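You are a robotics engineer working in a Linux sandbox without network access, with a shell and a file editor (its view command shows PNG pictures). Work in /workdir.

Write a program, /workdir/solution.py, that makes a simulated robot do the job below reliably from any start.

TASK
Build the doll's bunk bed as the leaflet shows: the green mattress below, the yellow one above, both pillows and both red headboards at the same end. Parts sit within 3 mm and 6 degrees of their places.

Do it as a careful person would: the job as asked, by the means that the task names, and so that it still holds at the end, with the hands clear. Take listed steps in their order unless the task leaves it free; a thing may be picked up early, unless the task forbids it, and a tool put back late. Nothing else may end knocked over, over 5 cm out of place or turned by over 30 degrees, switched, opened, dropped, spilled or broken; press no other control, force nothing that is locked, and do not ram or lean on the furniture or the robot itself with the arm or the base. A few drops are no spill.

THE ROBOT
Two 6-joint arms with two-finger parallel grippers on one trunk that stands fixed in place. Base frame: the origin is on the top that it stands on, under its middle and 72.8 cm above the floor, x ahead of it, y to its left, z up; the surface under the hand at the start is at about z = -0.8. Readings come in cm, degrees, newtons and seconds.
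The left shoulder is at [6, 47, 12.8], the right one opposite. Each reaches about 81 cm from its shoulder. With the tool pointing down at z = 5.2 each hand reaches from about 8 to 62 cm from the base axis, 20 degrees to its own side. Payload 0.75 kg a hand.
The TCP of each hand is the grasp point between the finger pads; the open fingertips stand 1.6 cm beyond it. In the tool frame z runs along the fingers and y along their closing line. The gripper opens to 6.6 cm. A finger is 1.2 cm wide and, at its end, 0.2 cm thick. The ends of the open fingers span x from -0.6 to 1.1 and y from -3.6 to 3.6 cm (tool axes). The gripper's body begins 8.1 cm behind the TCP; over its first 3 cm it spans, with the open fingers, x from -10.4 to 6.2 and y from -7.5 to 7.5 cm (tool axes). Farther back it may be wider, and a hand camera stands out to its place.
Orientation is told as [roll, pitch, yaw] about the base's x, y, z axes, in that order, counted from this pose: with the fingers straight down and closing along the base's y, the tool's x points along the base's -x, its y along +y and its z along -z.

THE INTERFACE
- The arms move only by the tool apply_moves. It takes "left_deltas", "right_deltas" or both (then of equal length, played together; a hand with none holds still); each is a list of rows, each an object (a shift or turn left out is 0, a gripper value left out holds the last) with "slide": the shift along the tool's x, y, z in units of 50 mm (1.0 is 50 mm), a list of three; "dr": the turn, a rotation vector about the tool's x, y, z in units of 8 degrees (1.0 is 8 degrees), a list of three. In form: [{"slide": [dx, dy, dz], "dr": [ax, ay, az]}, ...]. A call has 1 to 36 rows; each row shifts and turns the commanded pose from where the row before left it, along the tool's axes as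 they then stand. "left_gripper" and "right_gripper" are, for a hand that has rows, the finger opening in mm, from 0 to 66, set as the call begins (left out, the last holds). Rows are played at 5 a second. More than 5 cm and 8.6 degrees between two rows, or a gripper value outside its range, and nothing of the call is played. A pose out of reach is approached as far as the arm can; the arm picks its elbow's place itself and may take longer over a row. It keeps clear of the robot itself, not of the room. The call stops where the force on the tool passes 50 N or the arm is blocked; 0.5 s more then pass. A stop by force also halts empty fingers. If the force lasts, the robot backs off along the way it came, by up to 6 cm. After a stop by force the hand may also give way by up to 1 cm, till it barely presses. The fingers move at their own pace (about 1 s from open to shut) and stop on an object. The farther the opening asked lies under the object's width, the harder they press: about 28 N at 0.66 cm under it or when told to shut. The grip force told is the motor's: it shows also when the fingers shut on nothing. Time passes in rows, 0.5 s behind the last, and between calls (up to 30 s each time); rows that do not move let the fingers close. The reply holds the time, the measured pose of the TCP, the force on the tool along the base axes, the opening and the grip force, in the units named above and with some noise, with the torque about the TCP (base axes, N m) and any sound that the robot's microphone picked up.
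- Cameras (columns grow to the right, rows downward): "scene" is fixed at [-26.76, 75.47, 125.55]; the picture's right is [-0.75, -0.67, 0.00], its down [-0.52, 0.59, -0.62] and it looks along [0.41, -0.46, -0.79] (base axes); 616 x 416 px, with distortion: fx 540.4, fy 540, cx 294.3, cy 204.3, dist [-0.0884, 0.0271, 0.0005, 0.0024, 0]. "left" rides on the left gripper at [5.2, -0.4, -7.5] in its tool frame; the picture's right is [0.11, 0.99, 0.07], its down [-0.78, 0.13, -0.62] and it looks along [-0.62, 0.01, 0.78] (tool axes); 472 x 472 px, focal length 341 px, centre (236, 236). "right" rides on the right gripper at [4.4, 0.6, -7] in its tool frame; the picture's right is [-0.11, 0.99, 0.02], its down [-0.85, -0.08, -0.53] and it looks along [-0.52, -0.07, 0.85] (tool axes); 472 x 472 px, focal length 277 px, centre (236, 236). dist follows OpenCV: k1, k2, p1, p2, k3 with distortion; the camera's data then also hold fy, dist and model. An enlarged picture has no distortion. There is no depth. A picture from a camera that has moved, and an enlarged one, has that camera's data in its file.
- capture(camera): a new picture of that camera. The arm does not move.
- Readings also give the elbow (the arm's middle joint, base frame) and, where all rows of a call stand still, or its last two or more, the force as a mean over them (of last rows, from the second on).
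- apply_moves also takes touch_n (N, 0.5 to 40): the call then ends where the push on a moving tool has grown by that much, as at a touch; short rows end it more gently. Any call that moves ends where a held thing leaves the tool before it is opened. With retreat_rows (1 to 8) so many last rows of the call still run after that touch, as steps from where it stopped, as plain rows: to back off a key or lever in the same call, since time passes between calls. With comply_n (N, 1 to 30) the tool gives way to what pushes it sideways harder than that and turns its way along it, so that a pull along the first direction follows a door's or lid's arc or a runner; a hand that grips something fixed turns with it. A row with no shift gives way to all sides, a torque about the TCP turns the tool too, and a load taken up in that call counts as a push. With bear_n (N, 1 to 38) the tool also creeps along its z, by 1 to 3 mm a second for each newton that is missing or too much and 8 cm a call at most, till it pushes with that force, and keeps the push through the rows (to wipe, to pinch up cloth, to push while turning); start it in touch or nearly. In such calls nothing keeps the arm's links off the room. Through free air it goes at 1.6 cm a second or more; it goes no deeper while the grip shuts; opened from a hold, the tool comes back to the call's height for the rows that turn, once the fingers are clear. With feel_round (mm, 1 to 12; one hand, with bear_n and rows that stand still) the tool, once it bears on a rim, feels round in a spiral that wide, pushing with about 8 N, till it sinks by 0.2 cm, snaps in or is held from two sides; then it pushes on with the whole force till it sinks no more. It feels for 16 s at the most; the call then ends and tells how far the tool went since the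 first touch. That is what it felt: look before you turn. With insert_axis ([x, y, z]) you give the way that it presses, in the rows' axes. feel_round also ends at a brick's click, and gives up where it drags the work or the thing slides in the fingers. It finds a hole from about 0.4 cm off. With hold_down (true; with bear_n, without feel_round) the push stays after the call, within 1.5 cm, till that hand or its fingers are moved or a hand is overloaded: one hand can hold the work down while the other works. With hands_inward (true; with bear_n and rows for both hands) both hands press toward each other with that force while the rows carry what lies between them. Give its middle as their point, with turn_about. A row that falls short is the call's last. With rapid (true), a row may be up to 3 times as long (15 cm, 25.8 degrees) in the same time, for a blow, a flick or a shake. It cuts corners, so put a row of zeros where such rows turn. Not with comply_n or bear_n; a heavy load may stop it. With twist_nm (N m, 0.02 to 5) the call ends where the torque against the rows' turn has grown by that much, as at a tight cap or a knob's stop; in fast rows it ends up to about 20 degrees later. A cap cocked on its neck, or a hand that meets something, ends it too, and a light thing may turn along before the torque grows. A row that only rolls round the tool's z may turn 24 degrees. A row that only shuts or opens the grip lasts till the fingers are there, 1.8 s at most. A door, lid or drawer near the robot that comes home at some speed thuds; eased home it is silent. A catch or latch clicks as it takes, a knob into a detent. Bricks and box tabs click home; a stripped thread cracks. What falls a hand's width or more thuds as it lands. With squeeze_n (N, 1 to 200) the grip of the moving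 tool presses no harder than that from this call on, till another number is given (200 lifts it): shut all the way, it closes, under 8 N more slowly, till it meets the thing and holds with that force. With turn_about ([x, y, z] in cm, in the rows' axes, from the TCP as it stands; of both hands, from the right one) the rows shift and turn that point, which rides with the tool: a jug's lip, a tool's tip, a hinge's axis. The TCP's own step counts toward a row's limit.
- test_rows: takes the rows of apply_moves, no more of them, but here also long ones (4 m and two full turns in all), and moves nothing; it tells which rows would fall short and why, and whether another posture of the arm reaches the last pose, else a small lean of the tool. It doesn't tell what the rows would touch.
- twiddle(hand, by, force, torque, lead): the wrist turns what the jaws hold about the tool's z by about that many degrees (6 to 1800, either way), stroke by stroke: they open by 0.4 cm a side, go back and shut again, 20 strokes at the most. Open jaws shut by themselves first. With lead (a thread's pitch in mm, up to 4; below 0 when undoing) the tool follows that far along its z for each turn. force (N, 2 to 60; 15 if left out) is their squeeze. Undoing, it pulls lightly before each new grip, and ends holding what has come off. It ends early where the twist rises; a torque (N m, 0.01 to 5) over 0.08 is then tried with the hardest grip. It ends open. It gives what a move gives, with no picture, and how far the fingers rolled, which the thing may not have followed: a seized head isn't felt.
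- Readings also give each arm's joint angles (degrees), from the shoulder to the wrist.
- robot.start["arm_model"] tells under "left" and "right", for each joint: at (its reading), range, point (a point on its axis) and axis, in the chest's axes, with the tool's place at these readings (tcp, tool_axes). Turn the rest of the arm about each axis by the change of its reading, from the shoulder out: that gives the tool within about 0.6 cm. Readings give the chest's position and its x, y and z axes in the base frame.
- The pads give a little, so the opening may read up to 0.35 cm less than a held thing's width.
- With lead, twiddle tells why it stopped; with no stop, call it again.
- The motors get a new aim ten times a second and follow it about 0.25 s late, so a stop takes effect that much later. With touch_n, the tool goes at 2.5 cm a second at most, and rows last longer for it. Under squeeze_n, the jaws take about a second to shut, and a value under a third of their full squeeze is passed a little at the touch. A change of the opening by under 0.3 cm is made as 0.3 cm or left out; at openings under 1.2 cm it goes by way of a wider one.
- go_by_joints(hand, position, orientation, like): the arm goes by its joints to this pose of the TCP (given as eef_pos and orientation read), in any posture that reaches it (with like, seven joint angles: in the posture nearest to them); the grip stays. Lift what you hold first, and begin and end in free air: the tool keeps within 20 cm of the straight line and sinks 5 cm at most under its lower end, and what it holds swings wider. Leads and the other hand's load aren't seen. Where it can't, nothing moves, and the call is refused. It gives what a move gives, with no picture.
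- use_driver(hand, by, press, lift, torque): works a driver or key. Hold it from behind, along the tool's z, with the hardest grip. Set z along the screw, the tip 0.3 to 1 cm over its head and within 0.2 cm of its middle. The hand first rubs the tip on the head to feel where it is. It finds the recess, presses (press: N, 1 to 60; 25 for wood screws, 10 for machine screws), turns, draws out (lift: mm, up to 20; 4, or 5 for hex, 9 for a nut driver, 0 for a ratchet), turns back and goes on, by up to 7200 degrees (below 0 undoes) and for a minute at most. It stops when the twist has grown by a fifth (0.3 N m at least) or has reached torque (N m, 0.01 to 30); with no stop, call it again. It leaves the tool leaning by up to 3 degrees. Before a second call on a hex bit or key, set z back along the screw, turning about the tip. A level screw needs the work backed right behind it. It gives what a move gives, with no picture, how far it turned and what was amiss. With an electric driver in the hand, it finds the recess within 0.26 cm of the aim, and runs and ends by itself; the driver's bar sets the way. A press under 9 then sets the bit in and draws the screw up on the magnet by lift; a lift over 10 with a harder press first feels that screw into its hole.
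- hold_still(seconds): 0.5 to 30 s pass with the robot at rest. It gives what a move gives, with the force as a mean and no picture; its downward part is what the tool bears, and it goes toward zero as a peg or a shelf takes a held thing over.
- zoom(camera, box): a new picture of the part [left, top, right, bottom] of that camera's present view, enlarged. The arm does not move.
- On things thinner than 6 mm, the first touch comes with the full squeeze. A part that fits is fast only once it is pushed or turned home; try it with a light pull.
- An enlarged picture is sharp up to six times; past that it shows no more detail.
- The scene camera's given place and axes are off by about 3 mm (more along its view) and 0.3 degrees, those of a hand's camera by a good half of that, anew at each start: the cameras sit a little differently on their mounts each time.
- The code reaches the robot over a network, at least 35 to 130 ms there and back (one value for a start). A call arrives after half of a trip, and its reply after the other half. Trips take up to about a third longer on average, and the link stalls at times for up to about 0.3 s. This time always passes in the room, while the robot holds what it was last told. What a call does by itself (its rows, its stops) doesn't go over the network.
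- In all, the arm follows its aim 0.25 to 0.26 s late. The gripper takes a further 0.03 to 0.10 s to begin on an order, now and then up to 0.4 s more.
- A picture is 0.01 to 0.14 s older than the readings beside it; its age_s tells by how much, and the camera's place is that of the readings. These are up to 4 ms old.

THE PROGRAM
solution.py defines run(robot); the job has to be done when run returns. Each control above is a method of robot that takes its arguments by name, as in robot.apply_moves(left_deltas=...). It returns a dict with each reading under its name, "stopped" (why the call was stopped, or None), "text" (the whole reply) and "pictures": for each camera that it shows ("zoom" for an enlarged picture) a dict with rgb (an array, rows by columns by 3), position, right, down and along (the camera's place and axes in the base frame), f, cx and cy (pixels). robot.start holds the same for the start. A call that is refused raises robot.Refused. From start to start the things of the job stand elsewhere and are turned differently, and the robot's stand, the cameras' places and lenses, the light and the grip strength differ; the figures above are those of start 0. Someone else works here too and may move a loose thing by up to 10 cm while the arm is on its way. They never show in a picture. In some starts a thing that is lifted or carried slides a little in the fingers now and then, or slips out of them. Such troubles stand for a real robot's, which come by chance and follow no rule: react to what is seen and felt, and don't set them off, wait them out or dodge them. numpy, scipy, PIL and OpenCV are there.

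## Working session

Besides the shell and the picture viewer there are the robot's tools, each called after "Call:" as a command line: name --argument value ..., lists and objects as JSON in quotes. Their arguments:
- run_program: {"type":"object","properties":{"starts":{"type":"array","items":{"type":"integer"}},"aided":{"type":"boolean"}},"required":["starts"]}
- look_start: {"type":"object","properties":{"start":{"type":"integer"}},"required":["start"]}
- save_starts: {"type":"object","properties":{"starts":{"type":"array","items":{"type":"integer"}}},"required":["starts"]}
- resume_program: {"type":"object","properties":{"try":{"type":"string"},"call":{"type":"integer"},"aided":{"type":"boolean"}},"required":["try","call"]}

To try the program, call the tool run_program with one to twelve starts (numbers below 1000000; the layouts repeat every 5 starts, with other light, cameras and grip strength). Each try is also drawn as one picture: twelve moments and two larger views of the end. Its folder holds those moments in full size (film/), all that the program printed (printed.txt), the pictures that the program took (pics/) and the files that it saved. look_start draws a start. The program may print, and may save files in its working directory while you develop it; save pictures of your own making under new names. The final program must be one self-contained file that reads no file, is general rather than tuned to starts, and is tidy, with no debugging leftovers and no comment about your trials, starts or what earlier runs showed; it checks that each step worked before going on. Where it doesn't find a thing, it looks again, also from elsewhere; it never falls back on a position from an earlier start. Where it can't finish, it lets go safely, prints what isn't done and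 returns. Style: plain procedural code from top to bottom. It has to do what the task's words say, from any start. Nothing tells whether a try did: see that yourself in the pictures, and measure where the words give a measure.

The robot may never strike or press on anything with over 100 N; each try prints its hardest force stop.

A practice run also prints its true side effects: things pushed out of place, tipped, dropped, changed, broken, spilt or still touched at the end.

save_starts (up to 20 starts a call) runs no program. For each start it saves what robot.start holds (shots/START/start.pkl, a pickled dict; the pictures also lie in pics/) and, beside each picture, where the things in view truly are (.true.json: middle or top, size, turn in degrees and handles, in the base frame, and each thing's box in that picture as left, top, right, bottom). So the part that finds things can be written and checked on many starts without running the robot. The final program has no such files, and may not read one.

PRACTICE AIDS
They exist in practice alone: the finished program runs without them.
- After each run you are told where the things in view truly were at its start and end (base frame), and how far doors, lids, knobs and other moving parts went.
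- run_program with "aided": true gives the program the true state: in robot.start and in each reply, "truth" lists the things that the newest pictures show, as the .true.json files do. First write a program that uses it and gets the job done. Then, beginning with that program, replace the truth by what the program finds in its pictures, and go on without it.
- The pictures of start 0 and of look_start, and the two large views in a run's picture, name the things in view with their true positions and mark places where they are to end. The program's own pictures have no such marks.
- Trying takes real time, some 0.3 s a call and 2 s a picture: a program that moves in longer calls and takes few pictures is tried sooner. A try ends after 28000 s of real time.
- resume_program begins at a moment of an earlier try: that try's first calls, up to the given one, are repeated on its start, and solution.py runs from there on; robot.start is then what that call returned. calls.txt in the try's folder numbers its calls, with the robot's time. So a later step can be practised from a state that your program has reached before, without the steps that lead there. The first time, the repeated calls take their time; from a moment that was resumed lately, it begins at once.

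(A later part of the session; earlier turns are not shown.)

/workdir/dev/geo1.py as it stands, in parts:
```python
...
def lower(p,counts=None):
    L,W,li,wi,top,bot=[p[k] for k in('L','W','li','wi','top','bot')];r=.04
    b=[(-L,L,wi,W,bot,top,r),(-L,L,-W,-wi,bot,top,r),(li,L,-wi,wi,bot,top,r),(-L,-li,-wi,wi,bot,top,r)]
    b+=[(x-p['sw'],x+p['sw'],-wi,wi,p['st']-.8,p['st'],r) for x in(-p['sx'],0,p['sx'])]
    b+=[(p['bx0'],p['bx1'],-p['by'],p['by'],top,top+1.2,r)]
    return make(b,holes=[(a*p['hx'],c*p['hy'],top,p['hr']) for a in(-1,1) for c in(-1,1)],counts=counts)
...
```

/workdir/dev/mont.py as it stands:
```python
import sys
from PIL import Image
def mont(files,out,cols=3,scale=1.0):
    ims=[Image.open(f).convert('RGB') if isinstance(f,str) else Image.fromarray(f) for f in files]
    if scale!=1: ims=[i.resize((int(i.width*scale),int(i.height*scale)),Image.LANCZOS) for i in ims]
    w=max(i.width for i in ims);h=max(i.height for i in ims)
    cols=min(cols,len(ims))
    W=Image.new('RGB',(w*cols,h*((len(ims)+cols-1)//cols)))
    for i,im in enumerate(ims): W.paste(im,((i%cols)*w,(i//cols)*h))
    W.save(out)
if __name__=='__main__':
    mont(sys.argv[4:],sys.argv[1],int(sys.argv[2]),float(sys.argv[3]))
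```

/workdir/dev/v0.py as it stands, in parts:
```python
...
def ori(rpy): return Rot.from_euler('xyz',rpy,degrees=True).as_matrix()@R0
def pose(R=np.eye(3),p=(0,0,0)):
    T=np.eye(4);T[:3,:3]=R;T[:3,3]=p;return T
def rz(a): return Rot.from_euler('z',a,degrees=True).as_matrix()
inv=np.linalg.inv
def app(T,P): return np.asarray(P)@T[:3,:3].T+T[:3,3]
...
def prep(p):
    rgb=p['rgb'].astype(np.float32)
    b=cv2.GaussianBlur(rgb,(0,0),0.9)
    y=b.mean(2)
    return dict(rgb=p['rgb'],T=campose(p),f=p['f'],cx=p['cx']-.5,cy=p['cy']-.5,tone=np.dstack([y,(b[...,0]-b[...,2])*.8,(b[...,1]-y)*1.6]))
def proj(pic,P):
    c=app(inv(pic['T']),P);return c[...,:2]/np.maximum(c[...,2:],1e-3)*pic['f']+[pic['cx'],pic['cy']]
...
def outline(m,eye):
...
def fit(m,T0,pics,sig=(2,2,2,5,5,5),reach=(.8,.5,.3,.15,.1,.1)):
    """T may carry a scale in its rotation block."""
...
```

View /workdir/pics/m.png

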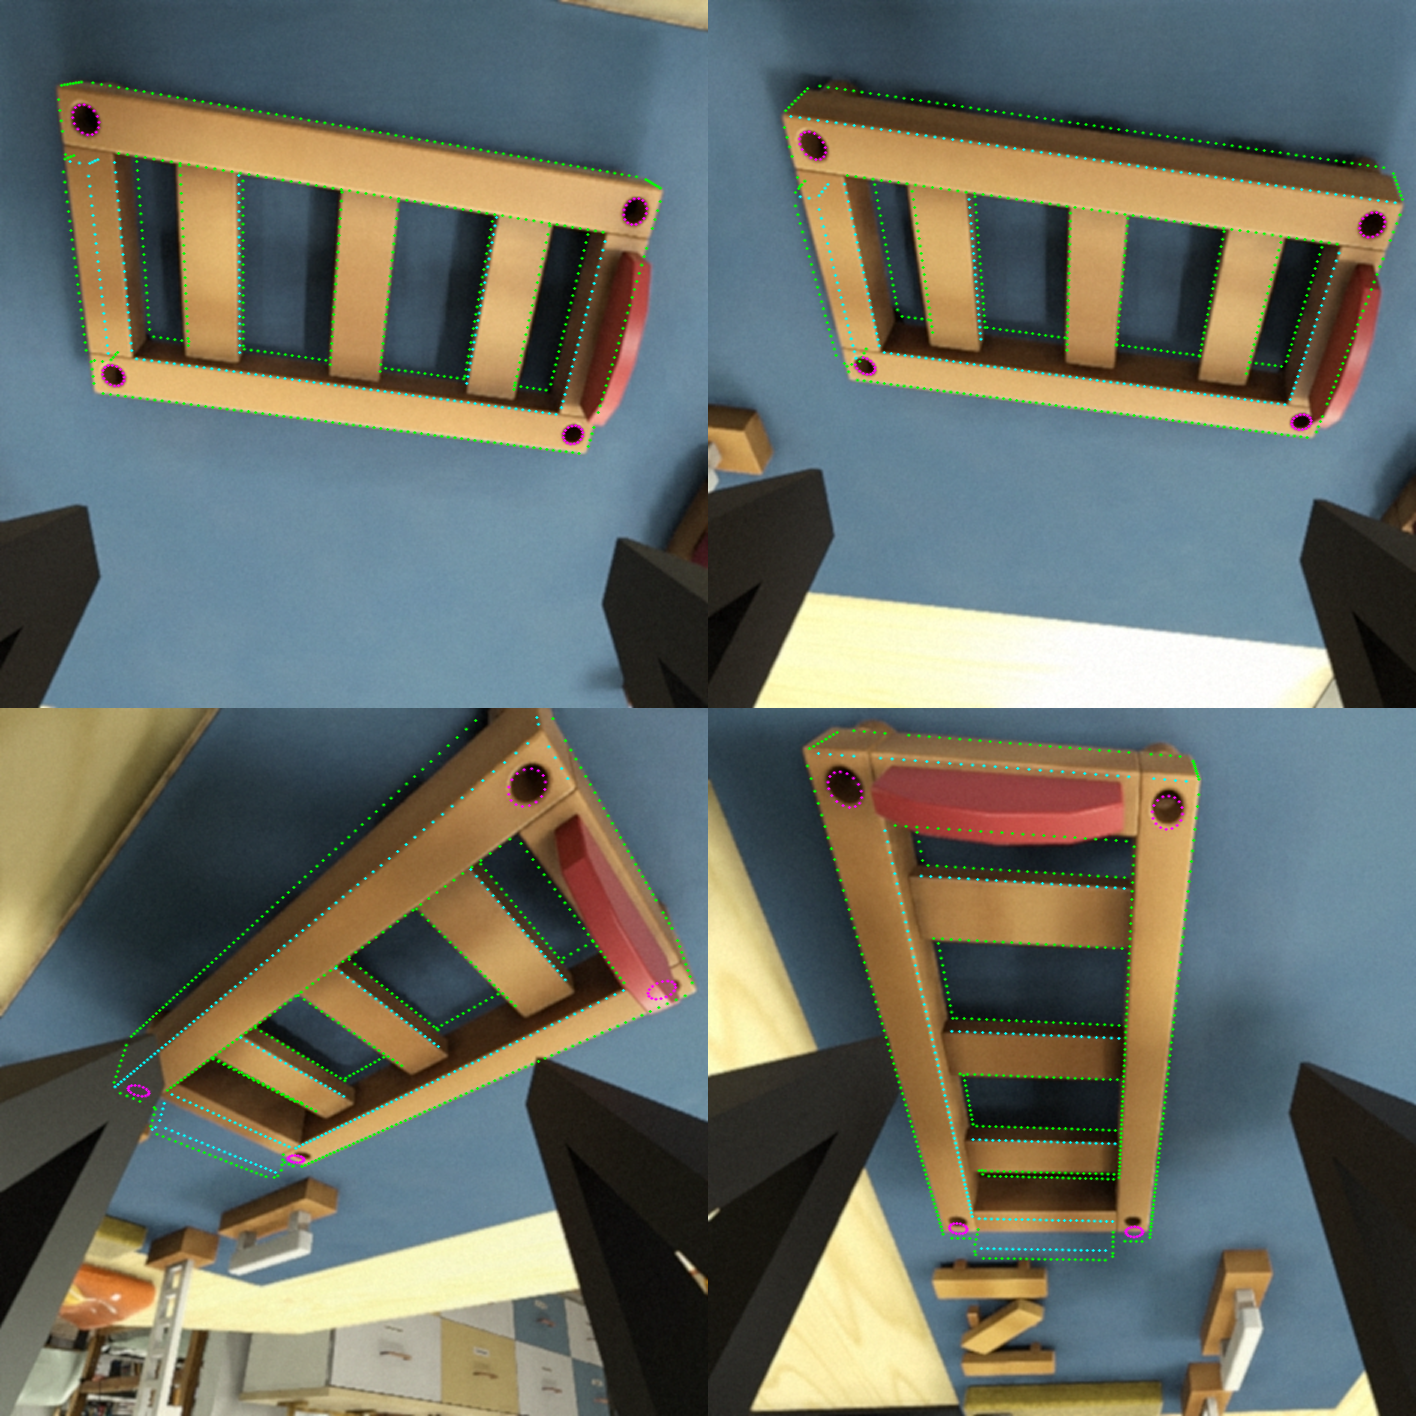

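```bash
cd /workdir && cat > dev/ba.py <<'EOF'
import sys;sys.path.insert(0,'/workdir/dev')
from v0 import *
def bundle(build,par,free,views,iters=4,reach=(.3,.15,.1),verbose=True,sig=(2,2,2,5,5,5)):
    """views: dicts with 'pics' and 'T' (updated)."""
    par=dict(par)
    for it in range(iters):
        m=build(par);ms=[build({**par,k:par[k]+.002},m['counts']) for k in free];Hs=np.eye(len(free))*1/.3**2;gs=np.zeros(len(free));fr=[];rm=[]
        for v in views:
            rc=reach if it else (.5,)+reach
            v['T'],q=fit(m,v['T'],v['pics'],reach=rc,sig=v.get('sig',sig));T=v['T'];fr.append(q['frac']);rm.append(q['rms']);v['frac']=q['frac']
            if it<iters-2: _,q=fit(m,T,v['pics'],sig=(1e-4,)*6,reach=(.5,))
            Js=[];rs=[]
            for pic,ids,uv,n,w in q['det']:
                eye=app(inv(T),pic['T'][:3,3]);P=outline(m,eye)[0][ids];f=lambda T,P:(proj(pic,app(T,P))*n).sum(1);f0=f(T,P)
                J=[(f(pose(T[:3,:3],T[:3,3]+e*1e-3),P)-f0)/1e-3 for e in np.eye(3)]+[(f(pose(Rot.from_rotvec(e*1e-4).as_matrix()@T[:3,:3],T[:3,3]),P)-f0)/1e-4 for e in np.eye(3)]
                J+=[(f(T,outline(m2,eye)[0][ids])-f0)/.002 for m2 in ms]
                Js.append(np.array(J).T*np.sqrt(w)[:,None]);rs.append(((uv*n).sum(1)-f0)*np.sqrt(w))
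            if not Js: continue
            s6=v.get('sig',sig)
            J=np.vstack(Js);r=np.concatenate(rs);H=J.T@J;g=J.T@r;A=inv(H[:6,:6]+np.diag(1/np.r_[s6[:3],np.radians(s6[3:])]**2))
            Hs+=H[6:,6:]-H[6:,:6]@A@H[:6,6:];gs+=g[6:]-H[6:,:6]@A@g[:6]
        x=np.linalg.solve(Hs,gs)
        for k,dx in zip(free,x): par[k]+=dx
        if verbose and it==iters-1: print(it,round(np.median(fr),3),round(np.median(rm),3),' '.join(f'{k}={par[k]:.3f}' for k in free))
    return par
EOF
cat > dev/geo2.py <<'EOF'
from ba import *
from geo1 import *
res=pickle.load(open('/workdir/dev/cal.pkl','rb'))
for r in res:
    r['T']=r['T']@pose(rz(180));r['Tt']=r['Tt']@pose(rz(180));r['pics']=[prep(r['pic'])]
par['bot']=1.6
par=bundle(lower,par,[k for k in par if k not in('top','hx')],res[::2],6)
m=lower(par)
for r in res:
    r['T'],q=fit(m,r['T'],r['pics']);r['frac']=q['frac'];r['H']=q['H'];del r['pics']
print(np.sort([r['frac'] for r in res]).round(2)[:20])
pickle.dump(res,open('/workdir/dev/cal2.pkl','wb'))
for r in res[:54:2]:
    if r['frac']<.7: continue
    h=r['hand'];tool=pose(ori(r['read'][h+'_orientation']),r['read'][h+'_eef_pos']);true=r['Tt']@inv(r['T'])@tool
    print(r['name'],r['read'][h+'_joint angles'],'dp',(true[:3,3]-tool[:3,3]).round(2),'rot base',Rot.from_matrix(true[:3,:3]@tool[:3,:3].T).as_rotvec(degrees=True).round(1),'tool',Rot.from_matrix(tool[:3,:3].T@true[:3,:3]).as_rotvec(degrees=True).round(1))
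EOF
cd dev; time python3 geo2.py
```

```text
5 0.898 0.32 L=8.904 W=4.403 li=7.492 wi=2.994 bot=1.652 hy=3.701 hr=0.372 sx=5.002 sw=0.900 st=2.832 bx0=7.783 bx1=8.573 by=2.717
[0.3  0.32 0.32 0.43 0.44 0.46 0.5  0.76 0.77 0.78 0.79 0.82 0.82 0.82
 0.82 0.83 0.83 0.84 0.84 0.84]
left00 [68.6, 26.1, 0.0, 52.4, -0.2, 101.3, 68.3] dp [ 0.07 -0.65  0.19] rot base [ 1.3 -5.1  4. ] tool [-1.3 -5.1 -4. ]
left02 [79.2, 15.1, 0.0, 77.1, -13.6, 82.4, 79.7] dp [ 0.14 -0.87  0.62] rot base [-0.8 -4.9  2.4] tool [ 0.1 -5.  -2.3]
left04 [65.8, 50.5, 0.0, 15.1, 3.7, 123.4, 22.6] dp [-0.16 -0.6  -0.11] rot base [ 1.9 -5.   5.1] tool [-4.  -2.2 -5.8]
left06 [69.5, 9.5, 0.0, 88.0, -4.9, 73.1, -19.4] dp [ 0.29 -0.86  0.51] rot base [ 0.6 -4.4  2.1] tool [-4.6  0.8 -1.5]
left08 [69.3, 6.0, 0.0, 105.1, -5.1, 52.8, -18.3] dp [ 0.05 -0.94  0.48] rot base [ 0.4 -3.7  0.9] tool [-3.8  0.5  0.1]
left10 [77.0, 38.5, 0.0, 42.9, -18.1, 105.9, -59.1] dp [-0.2  -1.01  0.57] rot base [-0.4 -6.4  3.2] tool [-3.8  4.2 -4.4]
left12 [66.6, 11.6, 0.0, 85.5, -4.2, 73.5, -112.4] dp [-0.03 -0.9   0.44] rot base [ 1.  -4.9  2.2] tool [ 1.2  5.1 -1.4]
left14 [52.6, 15.2, 0.0, 87.9, 17.3, 68.9, -132.8] dp [-0.11 -0.45 -0.16] rot base [ 3.  -3.3  1.9] tool [ 2.8  3.8 -1.2]
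left16 [77.7, 31.0, 0.0, 65.3, -15.9, 91.5, -11.4] dp [ 0.11 -1.04  0.61] rot base [-0.7 -6.1  2. ] tool [-5.6 -0.  -3.2]
left18 [69.9, 14.4, 0.0, 93.1, -5.2, 63.1, 71.7] dp [ 0.12 -0.71  0.4 ] rot base [ 0.5 -4.3  1.3] tool [-0.6 -4.4 -0.7]
left22 [64.2, 6.0, 0.0, 96.0, 4.5, 60.9, 107.0] dp [-0.04 -0.56  0.18] rot base [ 1.3 -3.7  1.8] tool [ 1.8 -3.9 -0.5]
left24 [70.2, 19.2, 0.0, 81.8, -5.3, 71.3, 161.0] dp [-0.01 -0.72  0.33] rot base [ 0.4 -4.4  1.8] tool [ 4.6 -0.7 -1.3]
left26 [65.0, 52.0, 0.0, 16.3, 0.6, 118.8, 156.4] dp [-0.42 -0.53  0.06] rot base [ 1.5 -5.3  4.9] tool [ 4.8 -1.1 -5.5]
right01 [68.5, 53.3, 0.0, 14.8, 2.9, 118.9, 69.7] dp [ 0.19 -0.53  0.52] rot base [-0.7  2.2 -1.4] tool [0.6 2.3 1.2]
right03 [71.6, 31.9, 0.0, 42.9, -1.0, 103.4, 26.5] dp [-0.1  -0.58  0.41] rot base [-0.7  2.4 -1.7] tool [-1.1  2.2  1.7]
right05 [75.5, 6.3, 0.0, 85.7, -6.6, 70.1, 31.5] dp [-0.1  -0.68  0.16] rot base [-0.5  2.9 -2.3] tool [-0.8  2.2  2.9]
right07 [74.9, 46.9, 0.0, 17.9, -8.4, 118.7, -17.0] dp [-0.01 -0.84  0.33] rot base [-0.6  2.3 -1.4] tool [-2.3  0.8  1.1]
right09 [73.2, 5.4, 0.0, 81.6, -5.1, 76.5, -61.0] dp [-0.18 -0.93  0.09] rot base [-0.5  2.8 -2.1] tool [-2.2 -0.9  2.6]
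right11 [62.9, -1.1, 0.0, 97.7, 10.0, 60.9, -76.8] dp [-0.08 -0.7   0.33] rot base [-0.5  3.3 -2. ] tool [-2.  -1.2  3.2]
right13 [85.8, 21.7, 0.0, 64.2, -25.1, 85.5, -90.6] dp [ 0.25 -1.1   0.  ] rot base [-0.7  2.4 -2.6] tool [-2.  -2.   2.3]
right15 [72.9, 8.4, 0.0, 79.9, -5.2, 75.6, -16.7] dp [-0.11 -0.65  0.32] rot base [-1.   3.2 -2.2] tool [-2.6  1.4  2.7]
right17 [81.2, 2.7, 0.0, 97.5, -17.1, 59.1, -1.9] dp [ 0.06 -0.9  -0.05] rot base [-0.7  2.8 -2.9] tool [-1.8  1.7  3.2]
right19 [67.6, 13.0, 0.0, 71.0, 4.2, 84.9, 66.4] dp [-0.1  -0.52  0.41] rot base [-0.4  2.6 -1.8] tool [0.4 2.2 2.3]
right21 [74.9, 14.6, 0.0, 71.7, -5.8, 77.2, 119.7] dp [ 0.18 -0.62  0.22] rot base [-0.6  2.6 -2.2] tool [2.1 0.8 2.6]
right23 [87.0, 49.2, 0.0, 15.2, -27.0, 115.3, 124.0] dp [ 0.38 -0.45  0.36] rot base [-0.4  2.1 -1.8] tool [2.3 0.7 1.4]
right25 [67.2, 6.1, 0.0, 98.6, 10.4, 48.4, 149.7] dp [ 0.46 -0.65  0.31] rot base [-0.4  3.5 -2.4] tool [ 2.  -0.5  3.7]
real	0m14.569s
user	0m14.273s
sys	0m0.464s
```

```bash
cd /workdir/dev && cat > kin.py <<'EOF'
from v0 import *
UP,FO,HA=30.594,30.0,19.98
SH={'left':np.array([6,47,12.8]),'right':np.array([6,-47,12.8])}
def rx(a): c,s=np.cos(a),np.sin(a);return np.array([[1,0,0],[0,c,-s],[0,s,c]])
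def ry(a): c,s=np.cos(a),np.sin(a);return np.array([[c,0,s],[0,1,0],[-s,0,c]])
def rzz(a): c,s=np.cos(a),np.sin(a);return np.array([[c,-s,0],[s,c,0],[0,0,1]])
FL=ry(np.pi/2)
def fk(h,q,dl=(0,0,0),full=False):
    q=np.radians(q);A=rzz(q[0])@ry(q[1]);e=SH[h]+A[:,0]*(UP+dl[0]);B=A@ry(q[2]);w=e+B[:,0]*(FO+dl[1]);C=B@rx(q[3]);D=C@ry(q[4])@rx(q[5])
    T=pose(D@FL,w+D[:,0]*(HA+dl[2]))
    if full: return T,np.array([SH[h],SH[h],e,w,w,w]),np.array([[0,0,1],A[:,1],A[:,1],B[:,0],C[:,1],D[:,0]])
    return T
def ik(h,T):
    w=T[:3,3]-HA*T[:3,2]-SH[h];d=np.linalg.norm(w);q0=np.arctan2(w[1],w[0])
    q2=np.arccos(np.clip((d*d-UP**2-FO**2)/(2*UP*FO),-1,1));q1=-np.arcsin(w[2]/d)-np.arctan2(FO*np.sin(q2),UP+FO*np.cos(q2))
    M=(rzz(q0)@ry(q1+q2)).T@T[:3,:3]@FL.T
    return np.degrees([q0,q1,q2,np.arctan2(M[1,0],-M[2,0]),np.arccos(M[0,0]),np.arctan2(M[0,1],M[0,2])])
def grav(h,q):
    T,P,A=fk(h,q,full=True);ms=[(.8,(P[1]+P[2])/2,1),(.7,(P[2]+P[3])/2,2),(.9,P[3]+T[:3,2]*9,5)]
    return np.array([sum(m*A[i]@np.cross(c-P[i],[0,0,-.098]) for m,c,j in ms if j>=i) for i in range(6)])
EOF
cat > cal1.py <<'EOF'
from kin import *
from scipy.optimize import least_squares
np.set_printoptions(suppress=True,linewidth=170)
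res=pickle.load(open('cal2.pkl','rb'))
for run in ('004_start2','004_start3','004_start5'):
  for h in('left','right'):
    D=[]
    for r in res:
        if r['run']!=run or r['hand']!=h or r['frac']<.75: continue
        tool=pose(ori(r['read'][h+'_orientation']),r['read'][h+'_eef_pos']);true=r['Tt']@inv(r['T'])@tool;q=ik(h,tool)
        T,P,A=fk(h,q,full=True);F=np.array(r['read'][h+'_mean force']);M=np.array(r['read'][h+'_ft_torque'])
        tau=np.array([A[i]@(np.cross(T[:3,3]-P[i],F)/100+M) for i in range(6)])
        D.append((q,true,grav(h,q),tau,r['Tt'][:3,3]))
    if run[-1]=='2': print(D[-1][0].round(1),[r['read'][h+'_joint angles'] for r in res if r['run']==run and r['hand']==h][-1])
    qm=np.mean([d[0] for d in D],0);gm=np.mean([d[2] for d in D],0)
    names=dict(off=(6,5),tool=(3,1),toolr=(3,.3),shift=(3,1),sc=(1,.01),grav=(6,1),gear=(6,.02),fric=(6,.5),baser=(3,1))
    for use in (['off','shift','sc'],['off','shift','sc','tool','toolr'],['off','shift','sc','tool','toolr','grav'],['off','shift','sc','tool','toolr','grav','baser'],['off','shift','sc','tool','toolr','grav','baser','gear'],list(names)):
        def un(x):
            p={k:np.zeros(n) for k,(n,s) in names.items()};i=0
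            for k in use: n,s=names[k];p[k]=x[i:i+n]*s;i+=n
            return p
        def err(x):
            p=un(x);o=[]
            for q,true,g,tau,c in D:
                T=fk(h,q+p['off']+p['grav']*(g-gm)+p['gear']*(q-qm)+p['fric']*np.tanh(tau/[1,1,1,.3,.3,.05]))@pose(Rot.from_rotvec(p['toolr'],degrees=True).as_matrix(),p['tool'])
                Rb=Rot.from_rotvec(p['baser'],degrees=True).as_matrix()
                o.append(np.r_[c+Rb@(true[:3,3]-c)*(1+p['sc'])+p['shift']-T[:3,3],Rot.from_matrix(Rb@true[:3,:3]@T[:3,:3].T).as_rotvec(degrees=True)])
            return np.array(o)
        s=least_squares(lambda x:np.r_[(err(x)/[.03,.03,.03,.1,.1,.1]).ravel(),x],np.zeros(sum(names[k][0] for k in use)))
        print(run,h,use[-1],err(s.x).std(0).round(3))
        if use[-1] in('fric',) : print('   ',' '.join(f'{k}={v.round(2)}' for k,v in un(s.x).items() if k in use))
EOF
time python3 cal1.py
```

```text
Traceback (most recent call last):
  File "/workdir/dev/cal1.py", line 11, in <module>
    T,P,A=fk(h,q,full=True);F=np.array(r['read'][h+'_mean force']);M=np.array(r['read'][h+'_ft_torque'])
                                       ~~~~~~~~~^^^^^^^^^^^^^^^^^
KeyError: 'left_mean force'

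real	0m0.479s
user	0m0.529s
sys	0m0.097s
```

```bash
cd /workdir/dev && sed -i "s/r\['read'\]\[h+'_mean force'\]/r['read'].get(h+'_mean force',r['read'][h+'_wrist_force'])/" cal1.py && time python3 cal1.py
```

```text
[ -65.   -26.7    4.7   -0.5  119.  -156.5] [65.0, 52.0, 0.0, 16.3, 0.6, 118.8, 156.4]
004_start2 left sc [0.1   0.095 0.055 0.1   0.158 0.052]
004_start2 left toolr [0.042 0.041 0.039 0.093 0.126 0.059]
004_start2 left grav [0.042 0.039 0.038 0.095 0.129 0.057]
004_start2 left baser [0.033 0.031 0.023 0.088 0.12  0.056]
004_start2 left gear [0.032 0.028 0.023 0.087 0.122 0.049]
004_start2 left baser [0.029 0.024 0.021 0.088 0.122 0.045]
[ 82.2 -30.8   3.8 -19.1 115.1 164.1] [82.2, 47.4, 0.0, 16.1, -19.0, 114.5, 164.2]
004_start2 right sc [0.158 0.13  0.074 0.184 0.194 0.057]
004_start2 right toolr [0.051 0.052 0.064 0.154 0.164 0.053]
004_start2 right grav [0.051 0.053 0.063 0.147 0.161 0.054]
004_start2 right baser [0.045 0.053 0.062 0.143 0.161 0.061]
004_start2 right gear [0.044 0.049 0.056 0.143 0.161 0.057]
004_start2 right baser [0.039 0.047 0.055 0.14  0.164 0.068]
004_start3 left sc [0.139 0.156 0.209 0.44  0.219 0.089]
004_start3 left toolr [0.058 0.089 0.199 0.437 0.213 0.077]
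004_start3 left grav [0.055 0.094 0.18  0.371 0.182 0.112]
004_start3 left baser [0.058 0.078 0.174 0.363 0.177 0.105]
004_start3 left gear [0.051 0.08  0.159 0.332 0.171 0.058]
004_start3 left baser [0.05  0.081 0.159 0.328 0.172 0.057]
004_start3 right sc [0.094 0.059 0.073 0.18  0.257 0.054]
004_start3 right toolr [0.079 0.037 0.074 0.166 0.258 0.062]
004_start3 right grav [0.079 0.037 0.074 0.163 0.251 0.06 ]
004_start3 right baser [0.076 0.031 0.067 0.162 0.248 0.041]
004_start3 right gear [0.075 0.029 0.066 0.16  0.247 0.04 ]
004_start3 right baser [0.075 0.027 0.066 0.16  0.247 0.039]
004_start5 left sc [0.174 0.155 0.064 0.112 0.201 0.064]
004_start5 left toolr [0.023 0.036 0.035 0.128 0.132 0.065]
004_start5 left grav [0.023 0.034 0.034 0.111 0.137 0.07 ]
004_start5 left baser [0.025 0.033 0.02  0.105 0.132 0.052]
004_start5 left gear [0.023 0.03  0.02  0.102 0.131 0.038]
004_start5 left baser [0.022 0.029 0.019 0.102 0.13  0.04 ]
004_start5 right sc [0.144 0.144 0.079 0.146 0.254 0.032]
004_start5 right toolr [0.08  0.044 0.054 0.152 0.241 0.049]
004_start5 right grav [0.08  0.046 0.052 0.147 0.239 0.052]
004_start5 right baser [0.079 0.041 0.052 0.145 0.238 0.038]
004_start5 right gear [0.079 0.041 0.052 0.146 0.23  0.042]
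004_start5 right baser [0.078 0.041 0.051 0.149 0.228 0.045]
real	0m12.331s
user	0m12.315s
sys	0m0.080s
```

```bash
cd /workdir
(cat dev/v0.py; grep -v "^from v0" dev/kin.py) > solution.py; cat >> solution.py <<'EOF'
def run(robot):
    st=robot.start;log=[]
    for h,sg in(('left',1),('right',-1)):
        def rec(tag,r): log.append(dict(tag=tag,h=h,cmd=cmd.copy(),r={k:v for k,v in r.items() if k not in('pictures','truth')}))
        cmd=pose(ori([0,-20,-60*sg]),[25,sg*8,16])
        r=robot.go_by_joints(hand=h,position=list(cmd[:3,3]),orientation=[0,-20,-60*sg]);rec('gbj',r)
        if sg>0:print(r['text'][:300])
        for i in range(3): rec('hold',robot.hold_still(seconds=1))
        def to(q,tag,still=0,n=1):
            nonlocal cmd
            q0=ik(h,cmd);rows=[]
            for i in range(n):
                T=fk(h,q0+(q-q0)*(i+1)/n);d=inv(cmd)@T;cmd=T
                rows.append({'slide':list(d[:3,3]/5),'dr':list(Rot.from_matrix(d[:3,:3]).as_rotvec(degrees=True)/8)})
            rec(tag,robot.apply_moves(**{h+'_deltas':rows+[{'slide':[0,0,0]}]*still}))
        q0=ik(h,cmd)
        for a in np.r_[np.arange(0,1.5,.1),np.arange(1.5,-1.5,-.1),np.arange(-1.5,.6,.1)]: to(q0+a*np.array([1,1,-1,1,1,1]),'ramp')
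        for i in range(3): rec('hold',robot.hold_still(seconds=2))
        rng=np.random.default_rng(0)
        for i in range(25): to(q0+rng.uniform(-1,1,6),'small')
        for i in range(15): to(q0+rng.uniform(-3,3,6),'mid',n=4)
        for i in range(10): to(q0+rng.uniform(-3,3,6),'mid2',n=4,still=3)
        cmd=pose(ori([0,0,0]),[28,sg*30,25])
        r=robot.go_by_joints(hand=h,position=list(cmd[:3,3]),orientation=[0,0,0]);rec('gbj',r)
        for g in(66,50,30,14,0):
            r=robot.apply_moves(**{h+'_deltas':[{'slide':[0,0,0]}],h+'_gripper':g});rec('grip',r);log[-1]['pic']=robot.capture(camera=h)['pictures'][h]
    pickle.dump(log,open('log.pkl','wb'))
EOF
```

```text
(no output)
```

Call:
run_program --starts '[2,8]'

```text
start 2: the program ran to its end; ended at 261 s after 268 calls; force stops 0; side effects: none; picture: runs/005_start2/film.png
truly, at the start (base frame, cm): bed post middle [41.7, 30.2, 5.5], turned -162.0 degrees; bed post middle [41.7, 26.3, 5.5], turned 8.0 degrees; bed post middle [41.7, 22.4, 5.5], turned 38.0 degrees; bed post middle [41.7, 18.5, 5.5], turned -100.0 degrees; upper bunk frame middle [33.2, 25.0, 2.8], turned 82.0 degrees; bed slat middle [21.5, -14.9, 1.5], turned 90.0 degrees; bed slat middle [21.5, -19.8, 1.5], turned 139.0 degrees; bed slat middle [21.5, -24.7, 1.5], turned -90.0 degrees; green mattress middle [21.1, 24.4, 1.7], turned -90.0 degrees; yellow mattress middle [24.9, -33.0, 1.7], turned 0.0 degrees; guard rail middle [35.3, -18.3, 2.8], turned 91.0 degrees; bunk ladder middle [36.1, -30.6, 7.7], turned -90.0 degrees; lower bunk frame middle [25.0, 1.3, 3.4], turned -90.0 degrees; blue work board middle [32.3, 1.3, 1.0], turned -90.0 degrees; leaflet middle [59.1, 39.8, 12.8], turned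 -90.0 degrees
truly, at the end (base frame, cm): bed post middle [41.7, 30.2, 5.5], turned -162.0 degrees; bed post middle [41.7, 26.3, 5.5], turned 8.0 degrees; bed post middle [41.7, 22.4, 5.5], turned 38.0 degrees; bed post middle [41.7, 18.5, 5.5], turned -100.0 degrees; upper bunk frame middle [33.2, 25.0, 2.8], turned 82.0 degrees; bed slat middle [21.5, -14.9, 1.5], turned 90.0 degrees; bed slat middle [21.5, -19.8, 1.5], turned 139.0 degrees; bed slat middle [21.5, -24.7, 1.5], turned -90.0 degrees; green mattress middle [21.1, 24.4, 1.7], turned -90.0 degrees; yellow mattress middle [24.9, -33.0, 1.7], turned 0.0 degrees; guard rail middle [35.3, -18.3, 2.8], turned 91.0 degrees; bunk ladder middle [36.1, -30.6, 7.7], turned -90.0 degrees; leaflet middle [59.1, 39.8, 12.8], turned -90.0 degrees; lower bunk frame middle [25.0, 1.3, 3.4], turned -90.0 degrees; orange t-shirt middle [33.0, -57.9, 0.6], its own corners (two of the hem, then the upper outer ends) [[35.8, -68.8, 0.9], [28.2, -68.7, 0.3], [26.4, -60.8, 0.5], [39.3, -60.8, 0.6]], the middle of its top edge [33.5, -69.0, 0.4], 28% lying open; blue work board middle [32.3, 1.3, 1.0], turned -90.0 degrees
t: 1.6
left_eef_pos: [25.07, 8.01, 14.54]
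left_orientation: [-0.2, -17.7, -59.3]
left_wrist_force: [3.8, -7.9, 1.6]
left_ft_torque: [0.16, 0.12, 0.01]
left_opening: 6.61
left_grasp_force: 0.1
left_joint angles: [64.6, 5.1, 0.0, 101.5, -1.7, 55.8, 5.9]
left_elbow: [9.7, 39.2, 42.11]
right_eef_pos: [3

start 8: the program ran to its end; ended at 271 s after 268 calls; force stops 0; side effects: none; picture: runs/005_start8/film.png
truly, at the start (base frame, cm): bed post middle [40.6, 27.5, 5.7], turned 180.0 degrees; bed post middle [40.3, 23.8, 5.7], turned 103.0 degrees; bed post middle [40.1, 20.0, 5.7], turned -134.0 degrees; bed post middle [39.9, 16.2, 5.7], turned -3.0 degrees; upper bunk frame middle [33.2, 21.2, 3.0], turned 93.0 degrees; bed slat middle [18.7, -14.7, 1.8], turned 87.0 degrees; bed slat middle [18.4, -19.4, 1.8], turned -93.0 degrees; bed slat middle [16.8, -24.5, 1.8], turned -82.0 degrees; green mattress middle [20.4, 23.0, 2.0], turned -93.0 degrees; yellow mattress middle [21.0, -32.3, 2.0], turned -3.0 degrees; guard rail middle [31.7, -18.8, 3.0], turned 87.0 degrees; bunk ladder middle [31.9, -30.6, 7.8], turned -93.0 degrees; blue work board middle [30.0, 0.3, 1.4], turned -93.0 degrees; lower bunk frame middle [22.9, 0.7, 3.6], turned -93.0 degrees; leaflet middle [58.9, 37.1, 13.2], turned -93.0 degrees; toy crane jib middle [72.2, -4.5, 14.4], turned to 0.0 degrees (shut 0.0, open 90.0)
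truly, at the end (base frame, cm): bed post middle [40.6, 27.5, 5.7], turned 180.0 degrees; bed post middle [40.3, 23.8, 5.7], turned 103.0 degrees; bed post middle [40.1, 20.0, 5.7], turned -134.0 degrees; bed post middle [39.9, 16.2, 5.7], turned -3.0 degrees; upper bunk frame middle [33.2, 21.2, 3.0], turned 93.0 degrees; bed slat middle [18.7, -14.7, 1.8], turned 87.0 degrees; bed slat middle [18.4, -19.4, 1.8], turned -93.0 degrees; bed slat middle [16.8, -24.5, 1.8], turned -82.0 degrees; green mattress middle [20.4, 23.0, 2.0], turned -93.0 degrees; yellow mattress middle [21.0, -32.3, 2.0], turned -3.0 degrees; guard rail middle [31.7, -18.8, 3.0], turned 87.0 degrees; bunk ladder middle [31.9, -30.6, 7.8], turned -93.0 degrees; leaflet middle [58.9, 37.1, 13.2], turned -93.0 degrees; lower bunk frame middle [22.9, 0.7, 3.6], turned -93.0 degrees; orange t-shirt middle [27.3, -58.8, 1.0], its own corners (two of the hem, then the upper outer ends) [[29.4, -69.9, 1.2], [21.9, -69.4, 0.7], [20.5, -61.4, 0.8], [33.4, -62.1, 1.0]], the middle of its top edge [27.1, -70.0, 0.8], 28% lying open; blue work board middle [30.0, 0.3, 1.4], turned -93.0 degrees
truly, parts that move: toy crane jib turns from 0 (shut) to 90 (open) degrees: 0 at the start, 0 to 0 on the way, 0 at the end
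t: 1.7
left_eef_pos: [25.15, 7.96, 14.5]
left_orientation: [-0.1, -17.7, -59.6]
left_wrist_force: [3.4, -8.0, 1.6]
left_ft_torque: [0.16, 0.1, 0.03]
left_opening: 6.6
left_grasp_force: 0.1
left_joint angles: [64.5, 5.3, 0.0, 101.4, -1.7, 55.7, 5.6]
left_elbow: [9.71, 39.2, 42.09]
right_eef_pos: [32.
```

```bash
cd /workdir/dev && python3 -c "import matplotlib; print(matplotlib.__version__)"; cat > fr1.py <<'EOF'
from kin import *
np.set_printoptions(suppress=True,linewidth=170)
def rq(h,r):
    q=ik(h,pose(ori(r[h+'_orientation']),r[h+'_eef_pos']));return q
L=pickle.load(open('../runs/005_start2/log.pkl','rb'))
for h in('left',):
    E=[e for e in L if e['h']==h];q0=ik(h,E[0]['cmd'])
    for i,e in enumerate(E[:105]):
        if e['tag']=='ramp' and i%3: continue
        if e['tag']=='small' and i>84: continue
        print(e['tag'],(ik(h,e['cmd'])-q0).round(2),(rq(h,e['r'])-q0).round(2),(ik(h,e['cmd'])-rq(h,e['r'])).round(2))
EOF
python3 fr1.py
```

```text
gbj [0. 0. 0. 0. 0. 0.] [ 0.19  2.01 -0.19 -0.29  0.46 -0.37] [-0.19 -2.01  0.19  0.29 -0.46  0.37]
hold [0. 0. 0. 0. 0. 0.] [ 0.19  2.01 -0.07 -0.32  0.34 -0.26] [-0.19 -2.01  0.07  0.32 -0.34  0.26]
hold [0. 0. 0. 0. 0. 0.] [ 0.19  2.01 -0.07 -0.32  0.34 -0.26] [-0.19 -2.01  0.07  0.32 -0.34  0.26]
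hold [0. 0. 0. 0. 0. 0.] [ 0.19  2.01 -0.07 -0.32  0.34 -0.26] [-0.19 -2.01  0.07  0.32 -0.34  0.26]
ramp [ 0.2  0.2 -0.2  0.2  0.2  0.2] [0.16 1.95 0.02 0.09 0.24 0.05] [ 0.04 -1.75 -0.22  0.11 -0.04  0.15]
ramp [ 0.5  0.5 -0.5  0.5  0.5  0.5] [ 0.25  2.   -0.01  0.63  0.26  0.21] [ 0.25 -1.5  -0.49 -0.13  0.24  0.29]
ramp [ 0.8  0.8 -0.8  0.8  0.8  0.8] [ 0.66  1.99 -0.22  0.71  0.98  0.76] [ 0.14 -1.19 -0.58  0.09 -0.18  0.04]
ramp [ 1.1  1.1 -1.1  1.1  1.1  1.1] [ 0.85  2.   -0.52  1.03  1.39  0.97] [ 0.25 -0.9  -0.58  0.07 -0.29  0.13]
ramp [ 1.4  1.4 -1.4  1.4  1.4  1.4] [ 1.14  1.99 -0.7   1.38  1.39  1.16] [ 0.26 -0.59 -0.7   0.02  0.01  0.24]
ramp [ 1.3  1.3 -1.3  1.3  1.3  1.3] [ 1.23  2.   -0.68  1.39  1.35  1.14] [ 0.07 -0.7  -0.62 -0.09 -0.05  0.16]
ramp [ 1.  1. -1.  1.  1.  1.] [ 1.1   2.04 -0.78  0.91  1.39  1.09] [-0.1  -1.04 -0.22  0.09 -0.39 -0.09]
ramp [ 0.7  0.7 -0.7  0.7  0.7  0.7] [ 0.66  1.97 -0.65  0.96  1.24  0.64] [ 0.04 -1.27 -0.05 -0.26 -0.54  0.06]
ramp [ 0.4  0.4 -0.4  0.4  0.4  0.4] [ 0.54  1.95 -0.36  0.61  0.56  0.6 ] [-0.14 -1.55 -0.04 -0.21 -0.16 -0.2 ]
ramp [ 0.1  0.1 -0.1  0.1  0.1  0.1] [ 0.28  1.98  0.07 -0.04  0.25  0.43] [-0.18 -1.88 -0.17  0.14 -0.15 -0.33]
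ramp [-0.2 -0.2  0.2 -0.2 -0.2 -0.2] [-0.1   1.81  0.31 -0.1  -0.12  0.09] [-0.1  -2.01 -0.11 -0.1  -0.08 -0.29]
ramp [-0.5 -0.5  0.5 -0.5 -0.5 -0.5] [-0.21  1.63  0.38 -0.55 -0.16 -0.03] [-0.29 -2.13  0.12  0.05 -0.34 -0.47]
ramp [-0.8 -0.8  0.8 -0.8 -0.8 -0.8] [-0.62  1.27  0.83 -0.79 -0.66 -0.38] [-0.18 -2.07 -0.03 -0.01 -0.14 -0.42]
ramp [-1.1 -1.1  1.1 -1.1 -1.1 -1.1] [-0.83  1.04  0.96 -1.02 -0.7  -0.54] [-0.27 -2.14  0.14 -0.08 -0.4  -0.56]
ramp [-1.4 -1.4  1.4 -1.4 -1.4 -1.4] [-1.11  0.51  1.61 -1.58 -1.39 -1.03] [-0.29 -1.91 -0.21  0.18 -0.01 -0.37]
ramp [-1.3 -1.3  1.3 -1.3 -1.3 -1.3] [-1.27  0.43  1.73 -1.68 -1.44 -1.02] [-0.03 -1.73 -0.43  0.38  0.14 -0.28]
ramp [-1. -1.  1. -1. -1. -1.] [-1.2   0.5   1.67 -1.01 -1.37 -0.98] [ 0.2  -1.5  -0.67  0.01  0.37 -0.02]
ramp [-0.7 -0.7  0.7 -0.7 -0.7 -0.7] [-0.58  0.48  1.67 -1.14 -1.05 -0.42] [-0.12 -1.18 -0.97  0.44  0.35 -0.28]
ramp [-0.4 -0.4  0.4 -0.4 -0.4 -0.4] [-0.31  0.47  1.37 -0.7  -0.8  -0.22] [-0.09 -0.87 -0.97  0.3   0.4  -0.18]
ramp [-0.1 -0.1  0.1 -0.1 -0.1 -0.1] [-0.18  0.54  0.98 -0.19 -0.44 -0.3 ] [ 0.08 -0.64 -0.88  0.09  0.34  0.2 ]
ramp [ 0.2  0.2 -0.2  0.2  0.2  0.2] [ 0.14  0.47  0.58 -0.12  0.05  0.08] [ 0.06 -0.27 -0.78  0.32  0.15  0.12]
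ramp [ 0.5  0.5 -0.5  0.5  0.5  0.5] [0.32 0.53 0.4  0.62 0.21 0.21] [ 0.18 -0.03 -0.9  -0.12  0.29  0.29]
hold [ 0.5  0.5 -0.5  0.5  0.5  0.5] [0.34 0.73 0.11 0.58 0.51 0.26] [ 0.16 -0.23 -0.61 -0.08 -0.01  0.24]
hold [ 0.5  0.5 -0.5  0.5  0.5  0.5] [0.34 0.73 0.11 0.58 0.51 0.26] [ 0.16 -0.23 -0.61 -0.08 -0.01  0.24]
hold [ 0.5  0.5 -0.5  0.5  0.5  0.5] [0.34 0.73 0.11 0.58 0.51 0.26] [ 0.16 -0.23 -0.61 -0.08 -0.01  0.24]
small [ 0.27 -0.46 -0.92 -0.97  0.63  0.83] [ 0.3   0.71 -0.16 -0.73  0.61  0.68] [-0.02 -1.17 -0.75 -0.24  0.02  0.15]
small [ 0.21  0.46  0.09  0.87  0.63 -0.99] [ 0.3   0.73 -0.01  0.54  0.64 -0.51] [-0.09 -0.27  0.1   0.33 -0.   -0.49]
small [ 0.71 -0.93  0.46 -0.65  0.73  0.08] [ 0.34  0.76  0.27 -0.2   0.96 -0.26] [ 0.37 -1.69  0.19 -0.45 -0.24  0.34]
small [-0.4  -0.15 -0.94 -0.75  0.34  0.29] [-0.34  0.72 -0.16 -0.49  0.7  -0.07] [-0.06 -0.87 -0.78 -0.26 -0.36  0.36]
small [ 0.23 -0.23  0.99  0.96  0.37  0.3 ] [-0.01  0.75  0.86  0.71  0.44  0.3 ] [ 0.24 -0.98  0.13  0.25 -0.07 -0.  ]
small [ 0.38 -0.22 -0.73  0.44  0.05 -0.38] [ 0.29  0.77  0.1   0.31  0.47 -0.12] [ 0.09 -0.99 -0.83  0.13 -0.42 -0.26]
small [-0.03  0.78  0.87 -0.28  0.14 -0.36] [ 0.11  0.76  1.11 -0.19  0.02 -0.22] [-0.13  0.02 -0.24 -0.09  0.12 -0.14]
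small [ 0.19 -0.32 -0.22  0.78 -0.55  0.25] [ 0.07  0.8   0.63  0.5  -0.09 -0.07] [ 0.12 -1.13 -0.85  0.28 -0.46  0.32]
small [-0.83  0.67  0.57 -0.52  0.75 -0.88] [-0.67  0.77  0.67 -0.39  0.43 -0.55] [-0.16 -0.11 -0.1  -0.14  0.33 -0.33]
small [-0.33 -0.7  -0.1   0.59 -0.54 -0.9 ] [-0.63  0.75  0.57  0.55  0.13 -1.13] [ 0.3  -1.45 -0.67  0.05 -0.67  0.24]
small [-0.19 -0.6  -0.82  0.16 -0.4   0.34] [-0.39  0.77  0.33  0.15 -0.49  0.27] [ 0.2  -1.37 -1.15  0.01  0.09  0.08]
small [-0.6   0.88 -0.27 -0.79  0.26  0.85] [-0.38  1.04  0.2  -0.67  0.22  0.75] [-0.22 -0.16 -0.47 -0.12  0.04  0.11]
mid [-2.94 -0.81 -2.53  0.92 -1.36  1.22] [-2.92  1.15 -2.    1.02 -0.8   0.99] [-0.02 -1.96 -0.53 -0.1  -0.56  0.22]
mid [ 2.66 -2.24  2.19 -2.64 -0.72 -0.42] [ 2.24 -0.15  2.01 -2.27 -0.78 -0.6 ] [ 0.43 -2.09  0.18 -0.38  0.07  0.18]
mid [-0.07  2.86  1.65 -1.15 -1.38  2.18] [ 0.1   3.09  2.19 -1.29 -1.16  2.16] [-0.17 -0.23 -0.54  0.14 -0.22  0.02]
mid [ 2.29  0.06 -0.93  2.97 -1.1  -1.9 ] [ 2.1   2.14 -0.13  2.7  -1.26 -1.65] [ 0.19 -2.07 -0.81  0.27  0.16 -0.26]
mid [2.28 1.87 1.01 2.75 2.55 1.49] [2.12 2.11 0.78 3.04 2.48 0.84] [ 0.16 -0.23  0.23 -0.29  0.07  0.65]
mid [ 2.16 -1.52 -2.15  1.02  1.29 -2.  ] [ 2.17  0.47 -1.24  1.27  1.51 -1.92] [-0.01 -1.98 -0.91 -0.25 -0.22 -0.07]
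mid [-0.63  2.46  0.37  0.47 -1.84  0.16] [-0.5   2.6   0.3   0.41 -1.57 -0.04] [-0.12 -0.13  0.06  0.06 -0.27  0.2 ]Traceback (most recent call last):
  File "<string>", line 1, in <module>
    import matplotlib; print(matplotlib.__version__)
    ^^^^^^^^^^^^^^^^^
ModuleNotFoundError: No module named 'matplotlib'
```

```bash
cd /workdir/dev && cat > plot.py <<'EOF'
import numpy as np,cv2
def plot(series,w=700,h=220,title=''):
    im=np.full((h,w,3),255,np.uint8);a=np.concatenate([np.ravel(s) for s in series]);lo,hi=a.min(),a.max()+1e-9
    for s,c in zip(series,[(0,0,0),(255,0,0),(0,0,255),(0,160,0),(200,0,200)]):
        p=np.c_[np.linspace(40,w-5,len(s)),h-8-(np.array(s)-lo)/(hi-lo)*(h-16)].astype(np.int32);cv2.polylines(im,[p],False,c,1,cv2.LINE_AA)
        for q in p: cv2.circle(im,tuple(q),2,c,-1)
    cv2.putText(im,f'{hi:.2f} {title}',(0,12),0,.4,(0,0,0));cv2.putText(im,f'{lo:.2f}',(0,h-4),0,.4,(0,0,0));return im
EOF
cat > fr2.py <<'EOF'
from kin import *
from plot import plot
from mont import mont
def rq(h,r): return ik(h,pose(ori(r[h+'_orientation']),r[h+'_eef_pos']))
Ls=[[e for e in pickle.load(open(f'../runs/005_start{s}/log.pkl','rb')) if e['h']=='left' and e['tag'] in('ramp','hold')] for s in(2,8)]
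ims=[]
for j in range(6):
    ims.append(plot([[ik('left',e['cmd'])[j] for e in Ls[0]]]+[[rq('left',e['r'])[j] for e in L] for L in Ls],title=f'j{j}'))
mont(ims,'../pics/m.png',2)
print(np.diff([e['r']['t'] for e in Ls[0]]).round(1)[:20])
L=pickle.load(open(f'../runs/005_start2/log.pkl','rb'))
mont([e['pic']['rgb'] for e in L if 'pic' in e],'../pics/m2.png',5,.6)
EOF
python3 fr2.py
```

```text
[1.6 1.5 0.8 0.7 0.8 0.7 0.8 0.9 0.8 0.7 1.  0.8 0.7 0.8 0.8 0.7 0.8 0.7
 0.8 0.7]
```

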